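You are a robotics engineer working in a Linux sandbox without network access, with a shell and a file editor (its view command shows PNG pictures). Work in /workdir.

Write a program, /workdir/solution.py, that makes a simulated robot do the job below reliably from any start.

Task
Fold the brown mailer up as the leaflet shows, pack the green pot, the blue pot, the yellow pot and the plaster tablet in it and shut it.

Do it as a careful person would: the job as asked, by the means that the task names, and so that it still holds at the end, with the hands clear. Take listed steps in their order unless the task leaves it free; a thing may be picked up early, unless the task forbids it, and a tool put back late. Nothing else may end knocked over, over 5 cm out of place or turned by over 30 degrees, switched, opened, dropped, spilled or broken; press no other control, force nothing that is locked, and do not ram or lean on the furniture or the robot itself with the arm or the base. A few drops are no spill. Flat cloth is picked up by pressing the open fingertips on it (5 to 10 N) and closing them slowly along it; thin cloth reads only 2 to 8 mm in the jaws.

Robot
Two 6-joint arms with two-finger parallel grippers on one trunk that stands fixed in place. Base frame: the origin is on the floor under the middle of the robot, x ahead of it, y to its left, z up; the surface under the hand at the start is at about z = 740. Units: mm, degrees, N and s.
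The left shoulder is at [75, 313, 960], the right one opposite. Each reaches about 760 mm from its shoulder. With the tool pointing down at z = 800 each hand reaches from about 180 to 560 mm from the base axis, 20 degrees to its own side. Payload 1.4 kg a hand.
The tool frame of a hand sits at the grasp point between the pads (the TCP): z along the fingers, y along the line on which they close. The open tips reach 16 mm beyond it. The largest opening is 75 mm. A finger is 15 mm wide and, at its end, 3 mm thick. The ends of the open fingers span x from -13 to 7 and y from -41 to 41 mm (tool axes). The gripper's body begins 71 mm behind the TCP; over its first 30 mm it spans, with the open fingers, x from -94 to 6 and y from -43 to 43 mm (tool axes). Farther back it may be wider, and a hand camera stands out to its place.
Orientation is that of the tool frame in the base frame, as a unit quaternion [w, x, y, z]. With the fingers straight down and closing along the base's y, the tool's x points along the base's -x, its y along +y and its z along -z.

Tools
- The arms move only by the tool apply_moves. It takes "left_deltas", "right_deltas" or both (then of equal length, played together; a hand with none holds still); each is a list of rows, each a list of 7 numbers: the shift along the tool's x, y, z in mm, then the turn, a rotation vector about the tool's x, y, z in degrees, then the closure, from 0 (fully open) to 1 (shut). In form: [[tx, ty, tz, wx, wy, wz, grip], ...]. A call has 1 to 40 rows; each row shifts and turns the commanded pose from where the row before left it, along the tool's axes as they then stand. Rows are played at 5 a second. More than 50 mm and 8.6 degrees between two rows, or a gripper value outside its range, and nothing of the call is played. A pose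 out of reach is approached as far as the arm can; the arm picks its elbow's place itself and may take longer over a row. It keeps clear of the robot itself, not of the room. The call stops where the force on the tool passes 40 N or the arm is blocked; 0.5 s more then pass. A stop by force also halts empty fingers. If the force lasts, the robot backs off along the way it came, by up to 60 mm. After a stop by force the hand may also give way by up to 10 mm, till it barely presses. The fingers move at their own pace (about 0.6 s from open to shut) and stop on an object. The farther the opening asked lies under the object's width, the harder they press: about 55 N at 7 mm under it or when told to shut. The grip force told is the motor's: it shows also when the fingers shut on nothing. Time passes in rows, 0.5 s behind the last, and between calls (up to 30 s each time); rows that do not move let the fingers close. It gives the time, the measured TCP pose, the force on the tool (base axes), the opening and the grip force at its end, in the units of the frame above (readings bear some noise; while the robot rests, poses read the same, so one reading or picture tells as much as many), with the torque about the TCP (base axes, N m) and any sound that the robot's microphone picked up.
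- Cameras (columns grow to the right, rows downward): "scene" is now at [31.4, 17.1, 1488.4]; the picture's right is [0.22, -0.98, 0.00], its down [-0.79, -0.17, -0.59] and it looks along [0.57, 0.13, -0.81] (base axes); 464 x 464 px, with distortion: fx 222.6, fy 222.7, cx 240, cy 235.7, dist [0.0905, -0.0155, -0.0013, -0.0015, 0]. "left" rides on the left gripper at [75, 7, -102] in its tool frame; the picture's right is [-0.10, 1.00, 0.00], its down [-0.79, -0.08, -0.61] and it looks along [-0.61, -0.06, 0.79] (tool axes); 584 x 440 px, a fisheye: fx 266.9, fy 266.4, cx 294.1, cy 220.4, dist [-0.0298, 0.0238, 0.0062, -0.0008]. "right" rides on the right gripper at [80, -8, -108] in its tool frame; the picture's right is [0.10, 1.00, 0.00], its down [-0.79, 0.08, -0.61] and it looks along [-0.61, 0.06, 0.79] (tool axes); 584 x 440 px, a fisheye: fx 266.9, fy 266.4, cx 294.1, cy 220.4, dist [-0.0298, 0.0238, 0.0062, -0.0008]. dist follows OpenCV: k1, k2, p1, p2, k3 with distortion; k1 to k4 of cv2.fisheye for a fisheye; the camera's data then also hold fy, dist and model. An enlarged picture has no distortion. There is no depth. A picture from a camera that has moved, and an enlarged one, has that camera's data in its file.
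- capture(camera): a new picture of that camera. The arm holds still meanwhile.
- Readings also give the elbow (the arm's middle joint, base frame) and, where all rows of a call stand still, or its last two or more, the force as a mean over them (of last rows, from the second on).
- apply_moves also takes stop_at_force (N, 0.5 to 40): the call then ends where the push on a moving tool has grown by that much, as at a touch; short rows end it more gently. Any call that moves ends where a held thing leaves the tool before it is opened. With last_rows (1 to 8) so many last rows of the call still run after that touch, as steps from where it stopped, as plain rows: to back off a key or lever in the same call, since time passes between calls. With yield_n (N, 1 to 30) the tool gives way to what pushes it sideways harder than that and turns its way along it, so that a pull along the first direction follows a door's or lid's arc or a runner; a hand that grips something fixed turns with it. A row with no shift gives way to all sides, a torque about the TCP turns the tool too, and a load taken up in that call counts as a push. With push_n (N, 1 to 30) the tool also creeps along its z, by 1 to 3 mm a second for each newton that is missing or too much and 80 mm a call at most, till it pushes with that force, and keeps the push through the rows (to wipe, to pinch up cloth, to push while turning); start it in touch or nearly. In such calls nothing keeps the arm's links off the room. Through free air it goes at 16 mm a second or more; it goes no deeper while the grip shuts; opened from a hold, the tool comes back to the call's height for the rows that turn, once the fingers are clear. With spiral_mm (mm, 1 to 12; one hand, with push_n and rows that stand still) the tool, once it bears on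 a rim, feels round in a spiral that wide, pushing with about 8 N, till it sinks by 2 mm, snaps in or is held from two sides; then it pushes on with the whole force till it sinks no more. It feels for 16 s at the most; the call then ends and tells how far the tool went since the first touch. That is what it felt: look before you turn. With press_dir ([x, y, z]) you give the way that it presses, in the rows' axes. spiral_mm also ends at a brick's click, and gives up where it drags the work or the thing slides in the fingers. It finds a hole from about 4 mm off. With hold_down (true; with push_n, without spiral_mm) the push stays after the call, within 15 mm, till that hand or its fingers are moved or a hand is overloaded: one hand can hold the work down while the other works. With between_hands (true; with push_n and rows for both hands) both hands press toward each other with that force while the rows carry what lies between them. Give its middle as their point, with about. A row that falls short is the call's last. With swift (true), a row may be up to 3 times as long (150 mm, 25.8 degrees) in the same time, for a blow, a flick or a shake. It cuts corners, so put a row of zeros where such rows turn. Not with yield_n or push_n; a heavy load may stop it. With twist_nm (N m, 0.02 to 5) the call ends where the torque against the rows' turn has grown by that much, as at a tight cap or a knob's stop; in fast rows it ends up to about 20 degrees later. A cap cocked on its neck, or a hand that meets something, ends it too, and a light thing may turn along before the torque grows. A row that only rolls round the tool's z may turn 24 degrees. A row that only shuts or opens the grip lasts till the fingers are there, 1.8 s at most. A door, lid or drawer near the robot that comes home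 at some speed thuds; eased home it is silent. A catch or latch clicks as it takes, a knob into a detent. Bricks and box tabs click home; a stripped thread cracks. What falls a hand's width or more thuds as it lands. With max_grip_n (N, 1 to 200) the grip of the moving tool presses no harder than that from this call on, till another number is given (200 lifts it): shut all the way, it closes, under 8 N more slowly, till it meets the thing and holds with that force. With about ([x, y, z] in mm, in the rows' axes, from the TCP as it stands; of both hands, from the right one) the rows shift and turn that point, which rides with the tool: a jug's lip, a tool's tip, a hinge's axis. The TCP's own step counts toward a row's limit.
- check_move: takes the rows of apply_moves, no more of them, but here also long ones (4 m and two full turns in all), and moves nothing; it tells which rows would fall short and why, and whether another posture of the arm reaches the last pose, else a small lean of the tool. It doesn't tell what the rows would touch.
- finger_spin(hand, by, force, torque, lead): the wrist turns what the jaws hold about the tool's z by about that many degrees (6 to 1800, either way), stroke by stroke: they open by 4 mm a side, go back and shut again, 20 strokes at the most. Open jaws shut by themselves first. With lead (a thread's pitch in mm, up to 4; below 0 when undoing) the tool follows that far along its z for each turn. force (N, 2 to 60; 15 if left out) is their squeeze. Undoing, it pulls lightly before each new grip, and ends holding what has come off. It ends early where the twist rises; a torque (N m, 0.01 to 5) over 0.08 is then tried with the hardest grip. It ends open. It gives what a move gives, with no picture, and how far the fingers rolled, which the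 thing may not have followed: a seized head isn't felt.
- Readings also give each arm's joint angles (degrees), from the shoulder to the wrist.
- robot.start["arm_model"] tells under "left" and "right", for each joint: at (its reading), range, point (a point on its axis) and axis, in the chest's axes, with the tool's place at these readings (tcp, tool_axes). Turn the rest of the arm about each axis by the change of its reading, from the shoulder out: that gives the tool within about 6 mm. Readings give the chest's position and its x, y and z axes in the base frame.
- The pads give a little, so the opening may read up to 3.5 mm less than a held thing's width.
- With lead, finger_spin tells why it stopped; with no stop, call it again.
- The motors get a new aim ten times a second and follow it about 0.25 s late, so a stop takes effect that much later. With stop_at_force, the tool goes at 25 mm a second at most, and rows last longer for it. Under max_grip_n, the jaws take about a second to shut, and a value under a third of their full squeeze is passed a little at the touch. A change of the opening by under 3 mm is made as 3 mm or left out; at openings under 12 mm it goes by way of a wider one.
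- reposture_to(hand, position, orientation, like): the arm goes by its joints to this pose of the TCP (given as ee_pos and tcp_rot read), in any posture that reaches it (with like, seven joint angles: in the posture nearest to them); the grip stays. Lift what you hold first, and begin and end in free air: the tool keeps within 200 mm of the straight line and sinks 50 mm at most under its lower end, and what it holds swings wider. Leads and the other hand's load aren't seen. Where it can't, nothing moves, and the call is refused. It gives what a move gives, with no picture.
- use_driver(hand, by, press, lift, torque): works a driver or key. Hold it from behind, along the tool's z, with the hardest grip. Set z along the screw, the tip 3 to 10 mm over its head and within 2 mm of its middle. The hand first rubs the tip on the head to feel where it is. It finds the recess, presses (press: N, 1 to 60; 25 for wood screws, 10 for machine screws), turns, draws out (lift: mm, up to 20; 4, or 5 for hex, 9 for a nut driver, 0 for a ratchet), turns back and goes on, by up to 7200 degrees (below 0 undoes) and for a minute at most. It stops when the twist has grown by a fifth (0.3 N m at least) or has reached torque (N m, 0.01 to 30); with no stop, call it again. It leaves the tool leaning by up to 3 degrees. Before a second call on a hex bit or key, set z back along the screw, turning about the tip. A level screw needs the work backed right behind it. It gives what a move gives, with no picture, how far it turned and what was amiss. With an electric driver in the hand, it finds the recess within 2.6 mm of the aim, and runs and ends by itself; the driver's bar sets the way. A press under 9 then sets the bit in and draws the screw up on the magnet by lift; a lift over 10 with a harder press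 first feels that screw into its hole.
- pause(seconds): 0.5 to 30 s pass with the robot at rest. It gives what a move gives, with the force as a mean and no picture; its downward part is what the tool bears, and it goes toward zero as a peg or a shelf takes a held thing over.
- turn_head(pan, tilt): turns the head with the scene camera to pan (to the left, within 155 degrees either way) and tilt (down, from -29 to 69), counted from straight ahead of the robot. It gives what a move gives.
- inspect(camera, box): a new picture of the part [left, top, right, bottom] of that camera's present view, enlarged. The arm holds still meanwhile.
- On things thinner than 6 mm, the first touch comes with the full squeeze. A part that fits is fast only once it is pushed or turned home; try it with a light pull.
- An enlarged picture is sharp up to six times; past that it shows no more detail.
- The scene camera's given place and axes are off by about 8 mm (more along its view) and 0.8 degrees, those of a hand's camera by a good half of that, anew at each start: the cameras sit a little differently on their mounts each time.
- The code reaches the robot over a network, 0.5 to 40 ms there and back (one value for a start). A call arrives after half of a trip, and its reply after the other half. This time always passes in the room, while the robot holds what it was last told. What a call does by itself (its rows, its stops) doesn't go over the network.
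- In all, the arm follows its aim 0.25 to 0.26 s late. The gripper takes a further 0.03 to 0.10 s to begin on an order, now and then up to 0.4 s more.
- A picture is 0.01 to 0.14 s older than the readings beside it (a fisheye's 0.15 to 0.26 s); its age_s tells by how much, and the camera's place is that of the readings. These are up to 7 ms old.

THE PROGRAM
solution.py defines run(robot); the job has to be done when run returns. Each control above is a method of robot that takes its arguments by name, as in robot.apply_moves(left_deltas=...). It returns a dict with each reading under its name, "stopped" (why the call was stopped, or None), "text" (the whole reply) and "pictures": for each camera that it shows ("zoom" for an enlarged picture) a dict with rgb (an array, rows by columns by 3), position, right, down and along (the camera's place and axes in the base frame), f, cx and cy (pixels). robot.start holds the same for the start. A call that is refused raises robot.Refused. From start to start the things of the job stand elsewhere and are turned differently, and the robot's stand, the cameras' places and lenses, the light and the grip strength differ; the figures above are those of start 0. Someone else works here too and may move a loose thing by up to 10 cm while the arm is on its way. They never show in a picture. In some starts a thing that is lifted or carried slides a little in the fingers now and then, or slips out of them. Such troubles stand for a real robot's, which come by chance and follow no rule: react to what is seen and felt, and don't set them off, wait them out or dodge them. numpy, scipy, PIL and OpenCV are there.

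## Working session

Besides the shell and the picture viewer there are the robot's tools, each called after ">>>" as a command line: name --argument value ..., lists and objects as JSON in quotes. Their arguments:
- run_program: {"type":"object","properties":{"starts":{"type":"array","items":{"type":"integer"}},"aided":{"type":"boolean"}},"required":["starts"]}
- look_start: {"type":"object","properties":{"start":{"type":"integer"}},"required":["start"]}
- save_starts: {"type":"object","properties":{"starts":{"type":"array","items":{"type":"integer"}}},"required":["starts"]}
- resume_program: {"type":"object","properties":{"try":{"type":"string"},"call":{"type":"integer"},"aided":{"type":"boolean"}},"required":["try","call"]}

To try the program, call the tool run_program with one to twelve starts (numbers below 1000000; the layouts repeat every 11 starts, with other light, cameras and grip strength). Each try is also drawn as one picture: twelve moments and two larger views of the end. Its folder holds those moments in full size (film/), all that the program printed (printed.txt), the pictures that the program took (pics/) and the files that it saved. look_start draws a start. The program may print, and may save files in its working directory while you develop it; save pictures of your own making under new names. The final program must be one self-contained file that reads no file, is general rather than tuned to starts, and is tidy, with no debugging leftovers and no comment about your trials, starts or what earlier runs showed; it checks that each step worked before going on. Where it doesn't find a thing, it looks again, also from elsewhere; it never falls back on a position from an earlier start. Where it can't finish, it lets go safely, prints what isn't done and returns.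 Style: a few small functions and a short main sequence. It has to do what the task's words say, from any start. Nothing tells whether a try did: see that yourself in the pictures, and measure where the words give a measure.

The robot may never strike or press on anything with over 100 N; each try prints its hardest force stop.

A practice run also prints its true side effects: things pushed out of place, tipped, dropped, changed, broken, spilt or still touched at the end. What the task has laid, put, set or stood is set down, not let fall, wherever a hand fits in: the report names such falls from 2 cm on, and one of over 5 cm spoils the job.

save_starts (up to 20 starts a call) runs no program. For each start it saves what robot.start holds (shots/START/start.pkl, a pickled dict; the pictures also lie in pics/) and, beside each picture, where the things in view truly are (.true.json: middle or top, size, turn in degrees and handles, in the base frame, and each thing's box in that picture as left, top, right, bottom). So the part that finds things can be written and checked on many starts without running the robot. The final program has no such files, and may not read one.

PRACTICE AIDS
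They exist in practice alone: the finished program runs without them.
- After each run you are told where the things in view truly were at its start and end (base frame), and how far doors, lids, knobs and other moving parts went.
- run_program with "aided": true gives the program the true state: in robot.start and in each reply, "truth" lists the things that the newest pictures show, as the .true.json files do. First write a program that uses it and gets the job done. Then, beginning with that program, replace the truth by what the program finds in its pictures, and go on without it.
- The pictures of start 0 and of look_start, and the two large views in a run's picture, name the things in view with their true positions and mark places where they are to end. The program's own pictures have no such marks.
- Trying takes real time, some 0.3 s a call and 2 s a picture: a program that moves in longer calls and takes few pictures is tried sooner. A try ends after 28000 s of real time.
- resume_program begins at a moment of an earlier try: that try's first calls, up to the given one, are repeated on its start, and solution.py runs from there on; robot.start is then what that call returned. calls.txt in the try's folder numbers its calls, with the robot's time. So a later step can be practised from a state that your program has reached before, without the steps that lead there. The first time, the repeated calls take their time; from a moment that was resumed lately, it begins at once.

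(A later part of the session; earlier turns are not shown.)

```bash
cd /workdir; wc -l src/*.py; cat src/a_geom.py src/b_card.py
```

```text
   81 src/a_geom.py
  162 src/b_card.py
  153 src/c_see.py
   99 src/d_arm.py
   92 src/e_find.py
  250 src/f_move.py
  277 src/g_lay.py
  312 src/h_fold.py
  204 src/i_shut.py
   75 src/j_main.py
 1705 total
import re
import time
from collections import namedtuple
from contextlib import suppress
from functools import partial
from itertools import accumulate, product

import cv2
import numpy as np
from scipy.optimize import least_squares
from scipy.spatial.distance import cdist
from scipy.spatial.transform import Rotation

L, R = 'left', 'right'
SIGN = {L: -1, R: 1}
OTHER = {L: R, R: L}
X, Y, Z = np.eye(3)
TABLE = 740


# ---------------------------------------------------------------- geometry

def vec(*a):
    return np.array(a, float).ravel()


def unit(v):
    return v / np.linalg.norm(v, axis=-1, keepdims=True)


def turn(*rotvec):
    """The rotation matrix of a rotation vector in degrees."""
    return cv2.Rodrigues(np.radians(vec(*rotvec)))[0]


def rotvec(Q):
    return np.degrees(Rotation.from_matrix(Q).as_rotvec())


def heading(deg):
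    return vec(np.cos(np.radians(deg)), np.sin(np.radians(deg)), 0)


def bearing(v):
    return np.degrees(np.arctan2(v[1], v[0]))


def wrap(deg, period=360):
    return (deg + period / 2) % period - period / 2


class Pose:
    """A rigid motion; calling it maps points."""

    def __init__(self, p=(0, 0, 0), Q=np.eye(3)):
        self.p, self.Q = vec(*p), Q

    def __call__(self, P):
        return np.asarray(P, float) @ self.Q.T + self.p

    def __matmul__(self, other):
        return Pose(self(other.p), self.Q @ other.Q)

    def inv(self):
        return Pose(-self.Q.T @ self.p, self.Q.T)

    def moved(self, d, about):
        """Shifted by d[:3] and turned by d[3:] about a point."""
        Q = turn(d[3:])
        return Pose(about + Q @ (self.p - about) + d[:3], Q @ self.Q)

    def minus(self, other):
        return np.r_[self.p - other.p, rotvec(self.Q @ other.Q.T)]


def nudge(d):
    return Pose(d[:3], turn(d[3:]))


def on_table(x, y, yaw):
    return Pose((x, y, TABLE), turn(0, 0, yaw))
from a_geom import *

# ---------------------------------------------------------------- the mailer
# Its frame: origin on the table under the middle of the base, u to the right, v towards the lid, z up.

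def both_sides(points):
    return points + [(-u, v) for u, v in points[::-1]]


def make_panels():
    """name: (parent, a point of the hinge, the way out from the hinge, outline in the flat blank)"""
    panels = {
        'base': (None, (0, 0), (0, 0), both_sides([(103.3, -49.2), (103.3, 49)])),
        'front': ('base', (0, -49.2), (0, -1), both_sides([(2, -89), (8, -92), (11, -100), (99.7, -100), (99.7, -49.2)])),
        'back': ('base', (0, 49), (0, 1), both_sides([(99.7, 49), (99.7, 100.3)])),
        'lid': ('back', (0, 100.3), (0, 1), both_sides([(91.7, 100.3), (91.7, 194.4)])),
        'flap': ('lid', (0, 194.4), (0, 1), both_sides([(87, 194.4), (87, 219), (84, 230), (77, 237), (67, 240)]))}
    ear = [(99.7, 51), (140, 51), (144.5, 55), (144.5, 82), (120, 97), (99.7, 98)]
    for h, s in SIGN.items():
        for name, parent, u, outline in (
                ('front ear', 'front', 99.7, [(u, -v) for u, v in ear]),
                ('back ear', 'back', 99.7, ear),
                ('outer', 'base', 103.3, [(103.3, -50), (154.5, -50), (154.5, 50), (103.3, 50)]),
                ('top', h + ' outer', 154.5, [(154.5, -46), (161.2, -46), (161.2, 46), (154.5, 46)]),
                ('inner', h + ' top', 161.2, [(161.2, -46), (210, -43.5), (210, -10), (212.5, -10),
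                                              (212.5, 10), (210, 10), (210, 43.5), (161.2, 46)]),
                ('wing', 'lid', 91.7, [(91.7, 103), (107, 109), (119, 119), (128, 132), (133, 146), (133, 174), (91.7, 189)])):
            panels[f'{h} {name}'] = (parent, (s * u, 0), (s, 0), [(s * a, b) for a, b in outline])
    return panels


PANELS = make_panels()
NAMES = list(PANELS)
HINGES = NAMES[1:]
MIDDLE = vec(0, 45, 0)            # of the flat blank
HINGE_POINT = np.array([(*PANELS[n][1], 0) for n in HINGES])
HINGE_AXIS = np.cross([(*PANELS[n][2], 0) for n in HINGES], Z)
RIM, FOLD, DARK = range(3)        # kinds of edge: card against the room, card against card, a finger's
OUTLINES = [np.c_[p[3], np.zeros(len(p[3]))] for p in PANELS.values()]


def make_tables():
    """Which hinges move each panel, a map of the flat blank, and samples of the panels' edges."""
    chain, chart, edges = np.eye(len(NAMES)), np.full((400, 480), 255, np.uint8), []
    for k, (parent, _, _, _) in enumerate(PANELS.values()):
        if parent:
            chain[k] += chain[NAMES.index(parent)]
        P = OUTLINES[k]
        cv2.fillPoly(chart, [np.int32((P[:, :2] + (240, 130)) * 8)], k, shift=3)
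        sense = np.sign(np.cross(P, np.roll(P, -1, 0))[:, 2].sum())
        for a, b in zip(P, np.roll(P, -1, 0)):
            n = round(np.linalg.norm(b - a) / 5)
            edges += [(k, *(a + (b - a) * (i + .5) / n), *(sense * unit(b - a))) for i in range(n)]
    edges = np.array(edges)
    return chain, chart, edges[:, 0].astype(int), edges[:, 1:4], edges[:, 4:]


CHAIN, CHART, EDGE_PANEL, EDGE_POINT, EDGE_WAY = make_tables()


def panel_at(flat):
    """The index of the panel at points of the flat blank, 255 for none."""
    i = np.clip(np.rint(flat[..., :2] + (240, 130)), 0, (479, 399)).astype(int)
    return CHART[i[..., 1], i[..., 0]]


EDGE_NEXT = panel_at(EDGE_POINT + 1.6 * np.cross(EDGE_WAY, Z))


def cast(poses, eye, P):
    """For rays from eye through P: the distance at which each meets each panel, inf where it misses."""
    rays, reach = unit(P - eye), np.full((len(poses), len(P)), np.inf)
    for k, pose in enumerate(poses):
        e, d = pose.inv()(eye), rays @ pose.Q
        t = -e[2] / np.where(np.abs(d[:, 2]) < 1e-6, 1e-6, d[:, 2])
        hit = (t > 0) & (panel_at(e + d * t[:, None]) == k)
        reach[k, hit] = t[hit]
    return reach


def rigid_motion(P, about):
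    """How points move per mm of shift and per degree of turn about a point."""
    arms = np.radians(np.cross(np.eye(3), (P - about)[:, None]))
    return np.concatenate([np.broadcast_to(np.eye(3), arms.shape), arms], 1)


class Mailer:
    """Where the mailer lies and how far each hinge is folded."""

    def __init__(self, pose, angles=None):
        self.pose, self.angles = pose, {**dict.fromkeys(HINGES, 0.), **(angles or {})}

    def folded(self, angles):
        return Mailer(self.pose, {**self.angles, **angles})

    def moved(self, d):
        return Mailer(self.pose.moved(d[:6], self.pose.p), {n: self.angles[n] + a for n, a in zip(HINGES, d[6:])})

    def panels(self):
        """The pose of each panel: from the flat blank to the room."""
        poses = {'base': self.pose @ Pose((0, 0, 1.5))}
        for name, p, axis in zip(HINGES, HINGE_POINT, HINGE_AXIS):
            Q = turn(axis * self.angles[name])
            poses[name] = poses[PANELS[name][0]] @ Pose(p - Q @ p, Q)
        return list(poses.values())

    def place(self, name, u, v):
        """Where a point of a panel in the flat blank now is, in the mailer's frame."""
        return self.pose.inv()(self.panels()[NAMES.index(name)]((u, v, 0)))

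    def points(self):
        return np.vstack([pose(EDGE_POINT[EDGE_PANEL == k][::2]) for k, pose in enumerate(self.panels())])

    def solids(self):
        return [self.pose.inv()(pose(P)) for pose, P in zip(self.panels(), OUTLINES)]

    def edges(self, eye):
        """The edges seen from eye: their places, ways out, kinds, and how they move with pose and hinges."""
        poses, k = self.panels(), EDGE_PANEL
        Q, p = np.array([t.Q for t in poses]), np.array([t.p for t in poses])
        P, way = np.einsum('nij,nj->ni', Q[k], EDGE_POINT) + p[k], np.einsum('nij,nj->ni', Q[k], EDGE_WAY)
        normal, ray, far = Q[k, :, 2], unit(P - eye), np.linalg.norm(P - eye, axis=1)
        out = unit(np.cross(way, ray))
        out *= np.sign((out * np.cross(way, normal)).sum(1))[:, None]
        joined = EDGE_NEXT < 255
        flush = joined & (np.abs((Q[EDGE_NEXT % 255, :, 2] * normal).sum(1)) > .85)
        hits = cast(poses, eye, P)
        hits[k, np.arange(len(k))] = np.inf
        shown = ~flush & (hits.min(0) > far - 4) & (np.abs((way * ray).sum(1)) < .93)
        k, P, out, normal, joined, far = (a[shown] for a in (k, P, out, normal, joined, far))
        P = P + out * np.where(joined, 1.5, 1.5 * np.abs((out * normal).sum(1)))[:, None]
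        behind = np.minimum(cast(poses, eye, P + out * 1.5), cast(poses, eye, P + out * 4.5))
        beside = np.abs(normal @ Q[:, :, 2].T).T > .97
        plain = (beside & (np.abs(behind - far) < 9)).any(0)
        axes, points = np.einsum('nij,nj->ni', Q[1:], HINGE_AXIS), np.einsum('nij,nj->ni', Q[1:], HINGE_POINT) + p[1:]
        swing = np.radians(np.cross(axes, P[:, None] - points)) * CHAIN[k, 1:, None]
        motion = np.concatenate([rigid_motion(P, self.pose.p), swing], 1)
        return tuple(a[~plain] for a in (P, out, np.where(np.isinf(behind.min(0)), RIM, FOLD), motion))


FINGER_OUTLINE = np.array([(6, 14.7, -30), (6, 10.2, -20), (6, 6.7, -10), (6, 5.1, 0), (6, 3.6, 8), (6, 2.4, 13.5), (6, .2, 14.3),
                           (-4.6, 0, 15.5), (-11.5, 0, 8), (-18.4, 0, 0), (-24.8, 0, -10), (-31, 0, -20)])


class Fingers:
    """The outline of a hand's fingers as its own camera sees it."""

    def __init__(self, pose, width):
        self.pose, self.width = pose, width

    def moved(self, d):
        return Fingers(self.pose.moved(d, self.pose.p), self.width)

    def edges(self, eye):
        P, out = [], []
        for s in (-1, 1):
            line = self.pose((FINGER_OUTLINE + (0, self.width / 2, 0)) * (1, s, 1))
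            for a, b in zip(line, line[1:]):
                for t in (.17, .5, .83):
                    P.append(a + (b - a) * t)
                    out.append(s * unit(np.cross(P[-1] - eye, b - a)))
        return np.array(P), np.array(out), np.full(len(P), DARK), rigid_motion(np.array(P), self.pose.p)
```

```bash
cd /workdir; cat src/c_see.py src/d_arm.py
```

```text
from b_card import *

# ---------------------------------------------------------------- pictures

CARD_TINT = vec(.165, .245)       # log(R/G), log(G/B) of the card against white


def sample(image, uv):
    """The image at pixel places (rows of points), nan outside."""
    uv = np.nan_to_num(uv - .5).astype(np.float32)
    return cv2.remap(image, uv[..., 0], uv[..., 1], cv2.INTER_LINEAR, borderValue=(np.nan,) * 4)


def project(c, pose, P):
    """The pixels at which a lens with a pose sees points."""
    x, y, z = np.moveaxis(pose.inv()(P), -1, 0)
    if c.get('model') == 'fisheye':
        r = np.hypot(x, y) + 1e-9
        t = np.minimum(np.arctan2(r, z), 1.5)
        k = t * np.polyval([*c['dist'][::-1], 1], t * t) / r
        a, b = x * k, y * k
    else:
        a, b = x / np.maximum(z, 1), y / np.maximum(z, 1)
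        k1, k2, p1, p2, k3 = c.get('dist', [0] * 5)
        rr = a * a + b * b
        k = np.polyval([k3, k2, k1, 1], np.minimum(rr, 3))
        a, b = a * k + 2 * p1 * a * b + p2 * (rr + 2 * a * a), b * k + p1 * (rr + 2 * b * b) + 2 * p2 * a * b
    return np.stack([c['cx'] + c['f'] * a, c['cy'] + c.get('fy', c['f']) * b], -1)


class View:
    """A picture, its camera's pose, and the spheres round the robot's parts that may hide things."""

    def __init__(self, picture, pose=None, spheres=np.zeros((0, 4))):
        self.lens, self.pose, self.spheres = picture, pose or camera_pose(picture), spheres
        x = np.log(cv2.GaussianBlur(picture['rgb'].astype(np.float32), (0, 0), .8) + 6)
        tint = -np.diff(x, axis=2)
        white = (x[..., 1] > np.log(95)) & (np.abs(tint).max(2) < .2)
        self.tint = tint - (np.median(tint[white][::7], 0) if white.any() else 0)
        self.light = x[..., 1] - (np.median(x[..., 1][white][::7]) if white.any() else 5)
        brown = self.tint @ (CARD_TINT / (CARD_TINT @ CARD_TINT))
        stray = np.abs(self.tint @ (unit(CARD_TINT)[::-1] * (1, -1)))
        self.brown = (np.clip(brown, 0, 1.4) * (stray < .07 + .04 * brown) * (brown < 3)).astype(np.float32)
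        self.brown[x[..., 1] < np.log(15)] = np.nan

    def project(self, P):
        return project(self.lens, self.pose, P)

    def hidden(self, P, margin=0):
        """Which points have a part of the robot in front of them."""
        ray, C = P - self.pose.p, self.spheres[:, :3] - self.pose.p
        along = unit(ray) @ C.T
        near = (C * C).sum(1) - along ** 2 < (self.spheres[:, 3] + margin * np.linalg.norm(C, axis=1)) ** 2
        return (near & (along > 0) & (along < np.linalg.norm(ray, axis=1)[:, None] + self.spheres[:, 3])).any(1)


def camera_pose(picture):
    axes = np.array([picture[k] for k in ('right', 'down', 'along')], float).T
    return Pose(picture['position'], Rotation.from_matrix(axes).as_matrix())


def edge_offsets(view, P, out, kind, reach):
    """How many mm outside each place the picture has its edge, how sure that is, and the way in which it is measured."""
    uv = view.project(P)
    slope = np.stack([view.project(P + d) - uv for d in np.eye(3)], -1)
    along = unit(np.einsum('nij,nj->ni', slope, np.cross(out, P - view.pose.p)))
    normal = along[:, ::-1] * (1, -1)
    way = np.einsum('ni,nij->nj', normal, slope)
    scale = np.linalg.norm(way, axis=1) * np.sign((way * out).sum(1))
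    pixel = np.maximum(1 / np.abs(scale), reach / 14)
    n = int(np.clip(reach / np.median(pixel), 2, 14))
    steps = np.arange(-n - 3, n + 4)
    line = uv[:, None] + (normal * (scale * pixel)[:, None])[:, None] * steps[:, None]
    brown, light = (sum(sample(m, line + along[:, None] * d) for d in (-1.2, 1.2)) / 2 for m in (view.brown, view.light))
    kind = kind[:, None]
    value = np.where(kind == RIM, brown, np.where(kind == FOLD, light * 4, -2 * np.exp(light)))

    def sides(b):
        return (b[:, :-6] + b[:, 1:-5] + b[:, 2:-4]) / 3, (b[:, 4:-2] + b[:, 5:-1] + b[:, 6:]) / 3

    fall, (inside, outside) = np.subtract(*sides(value)), sides(brown)
    fall = np.where(kind == FOLD, np.minimum(np.abs(fall), 1 + np.abs(fall) / 10) * (inside > .6) * (outside > .6), fall)
    fall = np.nan_to_num(fall * np.where(kind == RIM, outside < .6, (kind == FOLD) | (sides(light)[0] < -.7)))
    best, rows = np.argmax(fall - .3 * np.abs(steps[3:-3]) / n, 1), np.arange(len(P))
    window = value[rows[:, None], best[:, None] + np.arange(7)]
    high, low = window[:, :2].mean(1)[:, None], window[:, 5:].mean(1)[:, None]
    part = np.clip((window[:, 1:6] - low) / np.where(high == low, 1, high - low), 0, 1).sum(1)
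    sure = np.clip(fall[rows, best] / .3 - 1, 0, 1) * np.where(kind[:, 0] == FOLD, .5, 1)
    seen = np.isfinite(brown[:, n + 3]) | (kind[:, 0] == DARK)
    return np.nan_to_num(best - n + part - 2.5) * pixel, sure, way / scale[:, None], seen


def measure(view, model, reach, shift=0):
    """The model's edges in a view: their offsets, weights, kinds, and their rates with the model's values and a shift."""
    P, out, kind, motion = model.edges(view.pose.p - shift)
    keep = ~view.hidden(P + shift, .02) | (kind == DARK)
    if keep.sum() < 3:
        return np.zeros(0), np.zeros(0), np.zeros(0), np.zeros((0, motion.shape[1])), np.zeros((0, 3))
    offset, sure, way, seen = edge_offsets(view, P[keep] + shift, out[keep], kind[keep], reach)
    return tuple(a[seen] for a in (offset, sure, kind[keep], np.einsum('ni,nji->nj', way, motion[keep]), way))


def fit(views, model, slack, reaches=(20, 14, 9, 6, 4, 3)):
    """Moves the model, within about its slack, till its edges lie on those of the views; the first view sets the place.

    Gives the model and the information matrix of its values."""
    n = len(slack)
    stiff = vec(*slack, *[2.5] * (3 * len(views) - 3)) ** -2
    d = np.zeros(len(stiff))
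    for reach in reaches:
        now, shifts, parts = model.moved(d[:n]), np.r_[0, 0, 0, d[n:]].reshape(-1, 3), []
        for i, view in enumerate(views):
            offset, sure, _, rate, way = measure(view, now, reach, shifts[i])
            parts.append((offset, sure, np.c_[rate, np.kron(np.eye(len(views))[i, 1:], way)]))
        offset, sure, J = map(np.concatenate, zip(*parts))
        step = 0 * d
        for i in range(1, 5):
            w = sure / (1 + ((offset - J @ step) / max(1.5, reach / 2 / i)) ** 2) ** 2 / 3
            info = J.T @ (J * w[:, None]) + np.diag(stiff)
            step = np.linalg.solve(info, J.T @ (w * offset) - stiff * d)
        d += step
    return model.moved(d[:n]), np.linalg.inv(np.linalg.inv(info)[:n, :n])


def support(views, model, within=2.5):
    """How many of the model's edge samples the views bear out, and how many they should."""
    found = due = 0
    for view in views:
        offset, sure, kind, _, _ = measure(view, model, within * 1.5)
        found += (sure * np.exp(-(offset / within) ** 2)).sum()
        due += np.where(kind == FOLD, .35, 1).sum()
    return found, due


def settle(views, mailer, doubt):
    """The mailer fitted to the views, with doubtful hinges searched over their ranges; and the share of its edges found."""
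    def slack(loose):
        return np.r_[15, 15, 1, .5, .5, 6, [loose if n in doubt else 5 if abs(mailer.angles[n]) > 6 else 2 for n in HINGES]]

    def merit(m, within=2.5):
        found, due = support(views, m, within)
        return found - .3 * due

    mailer = fit(views, mailer, slack(20), (24, 18, 12, 8, 6, 4, 3))[0]
    for name in doubt:
        names = [name] + [n for n in doubt if PANELS[n][0] == name][:1]
        choices = product(*([mailer.angles[n], *range(doubt[n][0], doubt[n][1] + 1, 5 * len(names))] for n in names))
        best = max((mailer.folded(dict(zip(names, angles))) for angles in choices), key=partial(merit, within=2.5 * len(names)))
        mailer = max(mailer, fit(views, best, slack(10), (9, 6, 4, 3))[0], key=merit) if len(names) > 1 else best
    if doubt:
        mailer = fit(views, mailer, slack(5), (6, 4, 3))[0]
    found, due = support(views, mailer)
    return mailer, found / max(due, 30)
from c_see import *

# ---------------------------------------------------------------- the arms

JOINTS = [0, 1, 3, 4, 5, 6]
SPRING = vec(80, 80, 80, 10, 10, 10)          # N m / rad
FRICTION = vec(.2, .7, .55, .48, .42, .3)     # degrees of lag


def reading_pose(reply, h):
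    w, x, y, z = reply[h + '_tcp_rot']
    return Pose(reply[h + '_ee_pos'], Rotation.from_quat([x, y, z, w]).as_matrix())


def hand_spheres(pose, width):
    fingers = [(x, s * (width + t) / 2, z, t / 2 + 4) for s in (-1, 1)
               for z, back, t in ((13, -4, 3), (5, -11, 5), (-4, -18, 7), (-14, -28, 11), (-26, -45, 17), (-42, -80, 26), (-60, -94, 26))
               for x in np.arange(6 - t / 2, back, -max(t, 6))]
    body = [(x, y, -80, 26) for x in (-12, -45, -78) for y in (-38, 0, 38)] + [(-44, 0, -120, 44), (25, 0, -130, 18), (80, 0, -115, 32)]
    spheres = np.array(fingers + body)
    return np.c_[pose(spheres[:, :3]), spheres[:, 3]]


class Arm:
    """An arm's kinematics, and what the pictures tell of the errors of its joints and of its camera's mount."""

    def __init__(self, start, h):
        model, chest = start['arm_model'][h], vec(start['chest position'])
        self.zero, self.limits, self.points, self.axes = (np.array(model[k], float)[JOINTS] for k in ('at', 'range', 'point', 'axis'))
        self.points, self.axes = self.points + chest, unit(self.axes)
        self.tool = Pose(model['tcp'] + chest, Rotation.from_matrix(np.transpose(model['tool_axes'])).as_matrix())
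        self.told_mount = self.mount = reading_pose(start, h).inv() @ camera_pose(start['pictures'][h])
        self.error = np.zeros(6)

    def forward(self, q):
        """The tool's pose, and a point and the axis of each joint."""
        pose, points, axes = Pose(), [], []
        for p, axis, angle in zip(self.points, self.axes, q - self.zero):
            points.append(pose(p))
            axes.append(pose.Q @ axis)
            Q = turn(axis * angle)
            pose = pose @ Pose(p - Q @ p, Q)
        return pose @ self.tool, np.array(points), np.array(axes)

    def inverse(self, goal, q):
        """The joint angles near q that come closest to a pose, and by how many mm they miss it."""
        for _ in range(60):
            pose, points, axes = self.forward(q)
            miss = np.r_[goal.p - pose.p, 200 * cv2.Rodrigues(goal.Q @ pose.Q.T)[0].ravel()]
            if np.linalg.norm(miss) < .05:
                break
            J = np.c_[np.cross(axes, pose.p - points), 200 * axes].T
            step = np.degrees(np.linalg.solve(J.T @ J + 25 * np.eye(6), J.T @ miss))
            q = np.clip(q + step * min(1, 20 / np.abs(step).max()), *(self.limits + (1, -1)).T)
        return q, np.linalg.norm(miss)

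    def spheres(self, q, width):
        """Spheres that cover the hand, the links and the wrist's motor."""
        pose, points, axes = self.forward(q)
        links = [np.c_[np.linspace(points[i], points[i + 1], n), np.full(n, r)] for i, n, r in ((1, 7, 58), (2, 8, 52), (3, 3, 48), (4, 2, 44))]
        motor = points[4] + 25 * axes[4] * np.sign(axes[4] @ (points[4] - points[5]))
        return np.vstack([hand_spheres(pose, width), *links, (*motor, 38)])


def calibrate(arms, blank, sightings):
    """The errors of joints and camera mounts that best explain where the cameras saw the flat blank and the fingers.

    A sighting is (camera, joint angles, pose of the blank or fingers in that camera's frame, its covariance there, is it the fingers)."""
    camera_slack = vec(4, 4, 10, .6, .6, .6)
    slack = np.r_[30, 30, 5, 2 * camera_slack, np.tile(np.r_[1, 1, 1, 2, 2, 3, camera_slack], 2)]
    weights = [np.linalg.cholesky(np.linalg.inv(s[3] + np.diag(vec(1, 1, 1, .2, .2, .2) ** 2))).T for s in sightings]

    def unpack(x):
        x = x * slack
        own = {h: (d[:6], arms[h].told_mount @ nudge(d[6:])) for h, d in zip((L, R), x[9:].reshape(2, 12))}
        return blank.moved(vec(x[0], x[1], 0, 0, 0, x[2]), blank.p), nudge(x[3:9]), own

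    def misfit(x):
        place, head, own = unpack(x)
        parts = [x]
        for (camera, at, seen, _, fingers), weight in zip(sightings, weights):
            if camera == 'scene':
                due = (at @ head).inv() @ place
            else:
                error, mount = own[camera]
                due = mount.inv() if fingers else (arms[camera].forward(at + error)[0] @ mount).inv() @ place
            parts.append(weight @ due.minus(seen))
        return np.concatenate(parts)

    result = least_squares(misfit, np.zeros(len(slack)), loss='soft_l1', f_scale=3, max_nfev=12)
    place, head, own = unpack(result.x)
    for h, arm in arms.items():
        arm.error, arm.mount = own[h]
    return place, head, result


def sighting(camera, at, view, model, info):
    back = np.kron(np.eye(2), view.pose.Q.T)
    return camera, at, view.pose.inv() @ model.pose, back @ np.linalg.inv(info)[:6, :6] @ back.T, isinstance(model, Fingers)
```

```bash
cd /workdir; cat src/e_find.py src/f_move.py
```

```text
from d_arm import *

# ---------------------------------------------------------------- finding things

POT = np.array([heading(a) * 18 + z * Z for a in range(0, 360, 20) for z in (19, 28)])
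TABLET = 'plaster tablet'
BLOCK = np.array([(a * 24, b * 16, z) for a in (-1, 1) for b in (-1, 1) for z in (0, 20)], float)
Kind = namedtuple('Kind', 'tint hue_range solid yaws width grip')
THINGS = {'green pot': Kind((-.2, .32), 22, POT, [0], 36, 23),
          'blue pot': Kind((-.31, -.33), 22, POT, [0], 36, 23),
          'yellow pot': Kind((.19, .7), 10, POT, [0], 36, 23),
          TABLET: Kind((.15, .07), 19, BLOCK, range(0, 180, 5), 48, 20)}


def grid(middle, span, cell):
    """Level points round a middle; rows run along y and columns along x."""
    steps = np.arange(-(span // cell), span // cell + 1) * cell
    return middle + np.stack(np.meshgrid(steps, steps, 0), -1)[:, :, 0]


def chart(view, image, points, unknown):
    """What an image shows at the points of a grid."""
    hidden = view.hidden(points[::4, ::4].reshape(-1, 3)).reshape(points[::4, ::4].shape[:2])
    values = sample(image, view.project(points))
    hidden = np.kron(hidden, np.ones((4, 4), bool))[:len(points), :len(points)]
    return np.where(hidden | np.isnan(values), unknown, values).astype(np.float32)


def match(view, likeness, solids, middle, span, cell, yaws):
    """The place and turn on the table, within a span of a middle, at which solids best cover the likeness; and how well."""
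    top, eye, best = max(s[:, 2].max() for s in solids) * .8, view.pose.p, (-1, None)
    middle = vec(*middle[:2], TABLE + top)
    shadows = [[on_table(*middle[:2], yaw)(s) - eye for s in solids] for yaw in yaws]
    shadows = [[(eye + s * (middle[2] - eye[2]) / s[:, 2:] - middle)[:, :2] / cell for s in each] for each in shadows]
    ring = int(np.ceil(max(7, 2.5 * cell) / cell))
    half = int(max(np.abs(s).max() for each in shadows for s in each)) + ring + 1
    points = grid(middle, span + half * cell, cell)
    seen = chart(view, likeness.astype(np.float32), points, .4)
    for yaw, each in zip(yaws, shadows):
        shape = np.zeros((2 * half + 1,) * 2, np.uint8)
        for s in each:
            cv2.fillConvexPoly(shape, cv2.convexHull(np.int32((s + half) * 16)), 1, shift=4)
        rim = cv2.dilate(shape, cv2.getStructuringElement(cv2.MORPH_ELLIPSE, (2 * ring + 1,) * 2)) - shape
        scores = cv2.matchTemplate(seen, np.float32(shape / shape.sum() - rim / rim.sum()), cv2.TM_CCORR)
        _, score, _, (i, j) = cv2.minMaxLoc(scores)
        if score > best[0]:
            best = score, on_table(*points[j + half, i + half, :2], yaw)
    return best


def find_thing(view, name, middle, span, shade=0):
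    """How well a pot or the tablet matches near a place, and its pose there."""
    kind, light = THINGS[name], view.light + shade
    ratio = view.tint.astype(np.float32).view(np.complex64)[..., 0] / complex(*kind.tint)
    likeness = (np.abs(np.angle(ratio, deg=True)) < kind.hue_range) & (np.abs(ratio) > .5) & (np.abs(ratio) < 2.6) & (light > -1.3)
    likeness = likeness * np.clip((light + 1.5) / .8, 0, 1)
    pose = match(view, likeness, [kind.solid], middle, span, 2.5, kind.yaws[::3])[1]
    return match(view, likeness, [kind.solid], pose.p, 9, .75, kind.yaws)


def find_mailer(view, mailer, middle, span, yaws):
    likeness = np.where(np.isnan(view.brown), .4, (view.brown > .55) & (view.tint @ unit(CARD_TINT) < .7))
    return Mailer(match(view, likeness, mailer.solids(), middle, span, 5, yaws)[1], mailer.angles)


Table = namedtuple('Table', 'front left points room')


def find_table(view, blank):
    """The table's front and left edge, and for points on it the distance to the nearest thing or edge."""
    points = grid(vec(450, 0, TABLE), 550, 2.5)
    panels = blank.pose([outline.mean(0) for outline in OUTLINES])
    xs, ys, x, y = points[0, :, 0], points[:, 0, 1], panels[:, 0].min() + 40, panels[:, 1].max() - 40
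    light, a, b = (chart(view, m, points, np.nan) for m in (view.light, *np.moveaxis(view.tint, -1, 0).copy()))
    plain = np.hypot(a, b) < .11
    top = np.where(plain, light, np.nan)

    def edge(top, light, places):
        """Going outwards, the first line along which the light falls."""
        fall = np.nan_to_num(np.sort(np.nan_to_num(top[:, :-4] - light[:, 4:], nan=-9), 0))
        count = (fall > -9).sum(0)
        fall = fall[np.minimum(len(fall) - (count * .6).astype(int), len(fall) - 1), np.arange(len(count))] * (count > 25)
        first = np.argmax(np.r_[fall > .07, True])
        return places[min(first + 2 + np.argmax(np.r_[fall[first:first + 4], 0]), len(places) - 1)]

    across, nearer = np.abs(ys) < 250, np.flatnonzero((xs < x) & (xs > 170))[::-1]
    front = edge(top[across][:, nearer], light[across][:, nearer], xs[nearer])
    along = (xs > front + 15) & (xs < front + 350)
    left = edge(top[ys > y][:, along].T, light[ys > y][:, along].T, ys[ys > y])
    free = cv2.blur(np.float32(plain & (light > -.8)), (3, 3)) > .5
    free &= (xs > front) & (xs < front + 350) & (ys < left)[:, None]
    return Table(front, left, points, cv2.distanceTransform(np.uint8(free), cv2.DIST_L2, 5) * 2.5)
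from e_find import *

# ---------------------------------------------------------------- moving

class Trouble(Exception):
    """A step did not go as it should."""


def require(good, complaint):
    if not good:
        raise Trouble(complaint)


Aim = namedtuple('Aim', 'pose width tip force')
NONE = np.zeros(3)
OPEN = 75
SHOULDERS = 150, 880              # x and z of the front lower edge of the plate that bears the arms


def tool(z, x):
    """The tool's axes from the way the fingers point and the side that the camera is on."""
    x = unit(x - z * (x @ z))
    return np.array([x, np.cross(z, x), z]).T


def shifted(aim, shift):
    return aim._replace(pose=Pose(shift) @ aim.pose)


def fingertip(pose, width, finger):
    """The tip of the finger on a given side, or the middle between the two, in the tool's frame."""
    return vec(1, np.sign(pose[:, 1] @ finger) * width / 2, 16)


class Hand(Arm):
    """An arm in motion. Places on the mailer are written for the right hand; the left one mirrors them."""

    def __init__(self, rig, h):
        super().__init__(rig.reply, h)
        self.rig, self.h, self.mirror = rig, h, vec(SIGN[h], 1, 1)
        self.aim, self.sense = None, np.zeros(6)
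        self.restart()

    def restart(self):
        self.command, self.goal = reading_pose(self.rig.reply, self.h), self.joints()

    def slacken(self):
        """Makes the measured pose the commanded one."""
        self.restart()
        x, y, z, w = map(float, Rotation.from_matrix(self.command.Q).as_quat())
        with suppress(self.rig.robot.Refused):
            self.rig.note(self.rig.robot.reposture_to(hand=self.h, position=self.command.p.tolist(), orientation=[w, x, y, z],
                                                      like=self.rig.reply[self.h + '_joint angles']))

    def joints(self):
        return vec(self.rig.reply[self.h + '_joint angles'])[JOINTS] + self.error

    def pose(self):
        return self.forward(self.joints())[0]

    def width(self):
        return self.rig.reply[self.h + '_grip_width']

    def at(self, p, Q, width, force=NONE, finger=NONE, frame=None):
        """The aim that puts the fingertips at a place of the mailer's frame and pushes there with a force."""
        frame = frame or self.rig.mailer.pose
        Q = frame.Q @ (self.mirror[:, None] * Q * (1, SIGN[self.h], 1))
        tip = fingertip(Q, width, frame.Q @ (self.mirror * finger))
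        return Aim(Pose(frame(self.mirror * p) - Q @ tip, Q), width, tip, frame.Q @ (self.mirror * force))

    def tip(self, frame=None):
        """Where the fingertip of the last aim is, in the mailer's frame."""
        return self.mirror * (frame or self.rig.mailer.pose).inv()(self.pose()(self.aim.tip))

    def upright(self, p, lean, width):
        """The aim over a place in the room, leaning away from the shoulder."""
        away = heading(bearing(p - self.points[0]))
        Q = tool(turn(np.cross(away, Z) * lean) @ -Z, -away)
        return Aim(Pose(p - Q @ (1, 0, 16), Q), width, vec(1, 0, 16), NONE)

    def lean_to_reach(self, p):
        return max(0, (np.linalg.norm((p - self.points[0])[:2]) - 455) / 4.4)

    def facing(self, aim):
        return vec(bearing(aim.pose.p - self.points[0]), 30, 90, 45, 90, 0)

    def reaches(self, aim, elbow=15):
        """Whether the aim is in reach, with some room to spare, the elbow bent and the hand clear of the shoulders."""
        q, miss = self.inverse(aim.pose, self.facing(aim))
        hand = hand_spheres(aim.pose, aim.width)
        gap = np.hypot(np.maximum(0, hand[:, 0] - SHOULDERS[0]), np.maximum(0, SHOULDERS[1] - hand[:, 2])) - hand[:, 3]
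        return miss < 1 and q[2] > elbow and (np.abs(q[:, None] - self.limits) > 7).all() and gap.min() > 28

    def solve(self, near, aim, leeway=10):
        q, miss = self.inverse(aim.pose, near)
        require(miss < leeway, 'a place is out of reach')
        return q

    def target(self, aim, q):
        """The pose to command so that the soft joints come to rest at q, pushing as aimed."""
        _, points, axes = self.forward(q)
        self.sense = np.where(np.abs(q - self.goal) > .15, np.sign(q - self.goal), self.sense)
        torque = np.cross(axes, aim.pose(aim.tip) - points) @ aim.force / 1000
        self.aim, self.goal = aim, q
        q = q - self.error + np.degrees(torque / SPRING) + FRICTION * self.sense
        return self.forward(np.clip(q, *(self.limits + (.7, -.7)).T))[0]

    def rows_to(self, pose, step):
        return int(max(np.linalg.norm(pose.p - self.command.p) / step, np.linalg.norm(pose.minus(self.command)[3:]) / 8)) + 1

    def rows(self, pose, width, n):
        Q, shift = self.command.Q, (pose.p - self.command.p) / n
        spin = rotvec(Q.T @ pose.Q) / n
        self.command = pose
        return [[*map(float, np.r_[shift @ Q @ turn(spin * i), spin, np.clip(1 - width / OPEN, 0, 1)])] for i in range(n)]

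    def go(self, *aims, step=15, **options):
        """Through the aims, in straight lines."""
        self.rig.move({self: aims}, step, **options)

    def lag(self):
        """How far the fingertip is short of its aim."""
        return self.aim.pose(self.aim.tip) - self.pose()(self.aim.tip)

    def insist(self, *aims, beyond=NONE, step=12):
        """Through the aims one by one, aiming as far beyond each as the soft arm was short of the last. Gives that shift."""
        for aim in aims:
            self.go(shifted(aim, beyond), step=step)
            beyond = .2 * beyond + .8 * self.lag()
            beyond *= min(1, 30 / np.linalg.norm(beyond))
        return beyond

    def swing(self, q, width):
        """Aims that lead to a posture with all joints turning evenly, but high enough to clear the mailer and the things."""
        postures, card, floor = np.linspace(self.goal, q, int(np.abs(q - self.goal).max() / 5.5) + 2), self.rig.mailer.points(), TABLE + 110
        poses = [self.forward(a)[0] for a in postures]
        for a, pose in zip(postures, poses):
            spheres = self.spheres(a, max(width, self.width()))
            for rise in range(0, 160, 20):
                if (cdist(spheres[:, :3] + rise * Z, card).min(1) > spheres[:, 3] + 18).all():
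                    break
                floor = max(floor, pose.p[2] + rise + 20)
        return [Aim(Pose(max(0, floor - pose.p[2]) * Z) @ pose, width, vec(1, 0, 16), NONE) for pose in poses]

    def within_reach(self, aim):
        """The aim, with the wrist leaning towards the shoulder as far as it takes to reach it."""
        tip = aim.pose(aim.tip)
        axis = np.cross(heading(bearing(tip - self.points[0])), Z)
        leaning = (aim._replace(pose=aim.pose.moved(np.r_[NONE, lean * axis], tip)) for lean in range(0, 31, 5))
        return next(filter(self.reaches, leaning), aim)

    def travel(self, aim):
        aim = self.within_reach(aim)
        self.go(*self.swing(self.solve(self.facing(aim), aim), aim.width), aim, step=48, leeway=150)

    def let_go(self, width, back=60, then=NONE):
        """Opens where it is, draws back along the fingers, and goes on by a shift in the mailer's frame."""
        pose, tip = Pose(self.pose().p, self.aim.pose.Q), self.aim.tip
        drawn = pose @ Pose((0, 0, -back))
        aims = [Aim(pose, self.aim.width, tip, NONE), *(Aim(p, width, tip, NONE) for p in (pose, pose, drawn))]
        away = self.within_reach(shifted(aims[-1], self.rig.mailer.pose.Q @ (self.mirror * then)))
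        self.go(*aims, away, step=22, leeway=150, max_grip_n=200)

    def home(self):
        aim = self.upright(vec(290, -400 * SIGN[self.h], TABLE + 200), 0, OPEN)
        if np.abs(self.command.minus(aim.pose)).max() > 20:
            self.travel(aim)

    def withdraw(self):
        """Leaves whatever it touches and goes home."""
        self.slacken()
        if self.aim and self.pose().p[2] < TABLE + 205:
            self.let_go(min(OPEN, self.width() + 24), 80, 40 * Z)
        self.home()


class Rig:
    """The robot, and what it knows of the mailer."""

    def __init__(self, robot):
        self.robot, self.reply, self.clicks, self.tries = robot, robot.start, 0, 0
        self.hands = {h: Hand(self, h) for h in (L, R)}
        self.head, self.lens = Pose(), robot.start['pictures']['scene']
        self.mailer, self.holder, self.load, self.table = Mailer(Pose()), None, None, None

    def note(self, reply):
        self.reply = reply
        self.clicks += 'click' in str(reply.get('heard'))

    def move(self, ways, step=15, slow=1, leeway=10, again=3, **options):
        """Takes one hand or both through their aims, by so many mm a row at most and so many rows an aim at least."""
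        rows, ends = {hand.h + '_deltas': [] for hand in ways}, [0]
        postures = [list(accumulate(aims, partial(hand.solve, leeway=leeway), initial=hand.goal))[1:] for hand, aims in ways.items()]
        for aims, qs in zip(zip(*ways.values()), zip(*postures)):
            poses = [hand.target(aim, q) for hand, aim, q in zip(ways, aims, qs)]
            n = max(slow, *(hand.rows_to(pose, step) for hand, pose in zip(ways, poses)))
            ends.append(ends[-1] + n)
            for hand, aim, pose in zip(ways, aims, poses):
                rows[hand.h + '_deltas'] += hand.rows(pose, aim.width, n)
        for i in range(0, ends[-1], 40):
            self.note(self.robot.apply_moves(**{k: r[i:i + 40] for k, r in rows.items()}, **options))
            stop = self.reply['stopped'] or any('out of reach' in k for k in self.reply) and 'the arms were in each other\'s way'
            if stop:
                for hand in ways:
                    hand.restart() if self.reply['stopped'] else hand.slacken()
                # Springy card that gives way between wide jaws is taken for a thing that was lost.
                row = re.search(r'row (\d+).*left the tool', stop)
                require(row and again and not self.load and all(hand.aim.width > 10 or hand.width() > 5 for hand in ways), stop)
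                done = np.searchsorted(ends[1:], i + int(row[1]))
                return self.move({hand: aims[done:] for hand, aims in ways.items()}, step, slow, leeway, again - 1, **options)

    def wait(self, seconds):
        self.note(self.robot.pause(seconds=seconds))

    def view(self, picture, pose):
        spheres = np.vstack([hand.spheres(hand.joints(), hand.width()) for hand in self.hands.values()])
        return View(picture, pose, spheres[np.linalg.norm(spheres[:, :3] - pose.p, axis=1) > spheres[:, 3] + 8])

    def from_hand(self, hand):
        time.sleep(.3)
        picture = self.robot.capture(camera=hand.h)['pictures'][hand.h]
        hand.seen_from = hand.inverse(camera_pose(picture) @ hand.told_mount.inv(), hand.joints() - hand.error)[0]
        return self.view(picture, hand.forward(hand.seen_from + hand.error)[0] @ hand.mount)

    def from_head(self, points=None):
        """The scene camera's view, or the part of it that holds the points, enlarged."""
        if points is None:
            picture = self.lens = self.robot.capture(camera='scene')['pictures']['scene']
        else:
            size = np.array(self.lens['rgb'].shape[1::-1])
            uv = project(self.lens, camera_pose(self.lens) @ self.head, points)
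            half = np.clip((np.ptp(uv, axis=0) / size).max() / 2, 1 / 12, .5) * size
            middle = np.clip((uv.min(0) + uv.max(0)) / 2, half, size - half)
            picture = self.robot.inspect(camera='scene', box=[*map(float, np.r_[middle - half, middle + half])])['pictures']['zoom']
        return self.view(picture, camera_pose(picture) @ self.head)

    def look(self, hand=None, expect=None, doubt=None):
        """Finds the mailer anew. expect: hinges' likely angles; doubt: hinges' ranges to search."""
        mailer = self.mailer.folded(expect or {})
        corners = mailer.pose(np.vstack(mailer.solids()))
        views = [self.from_hand(hand)] if hand else []
        views.append(self.from_head(corners + 45 * unit(corners - corners.mean(0))))
        mailer, quality = settle(views, mailer, doubt or {})
        if quality < .5:
            yaw = bearing(mailer.pose.Q[:, 0])
            rough = find_mailer(self.from_head(), mailer, self.mailer.pose.p, 150, yaw + np.arange(-50, 51, 5))
            mailer, quality = max((mailer, quality), settle(views, rough, doubt or {}), key=lambda r: r[1])
        require(quality > .3, 'the mailer is not to be made out')
        self.mailer = mailer
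        return mailer.angles
```

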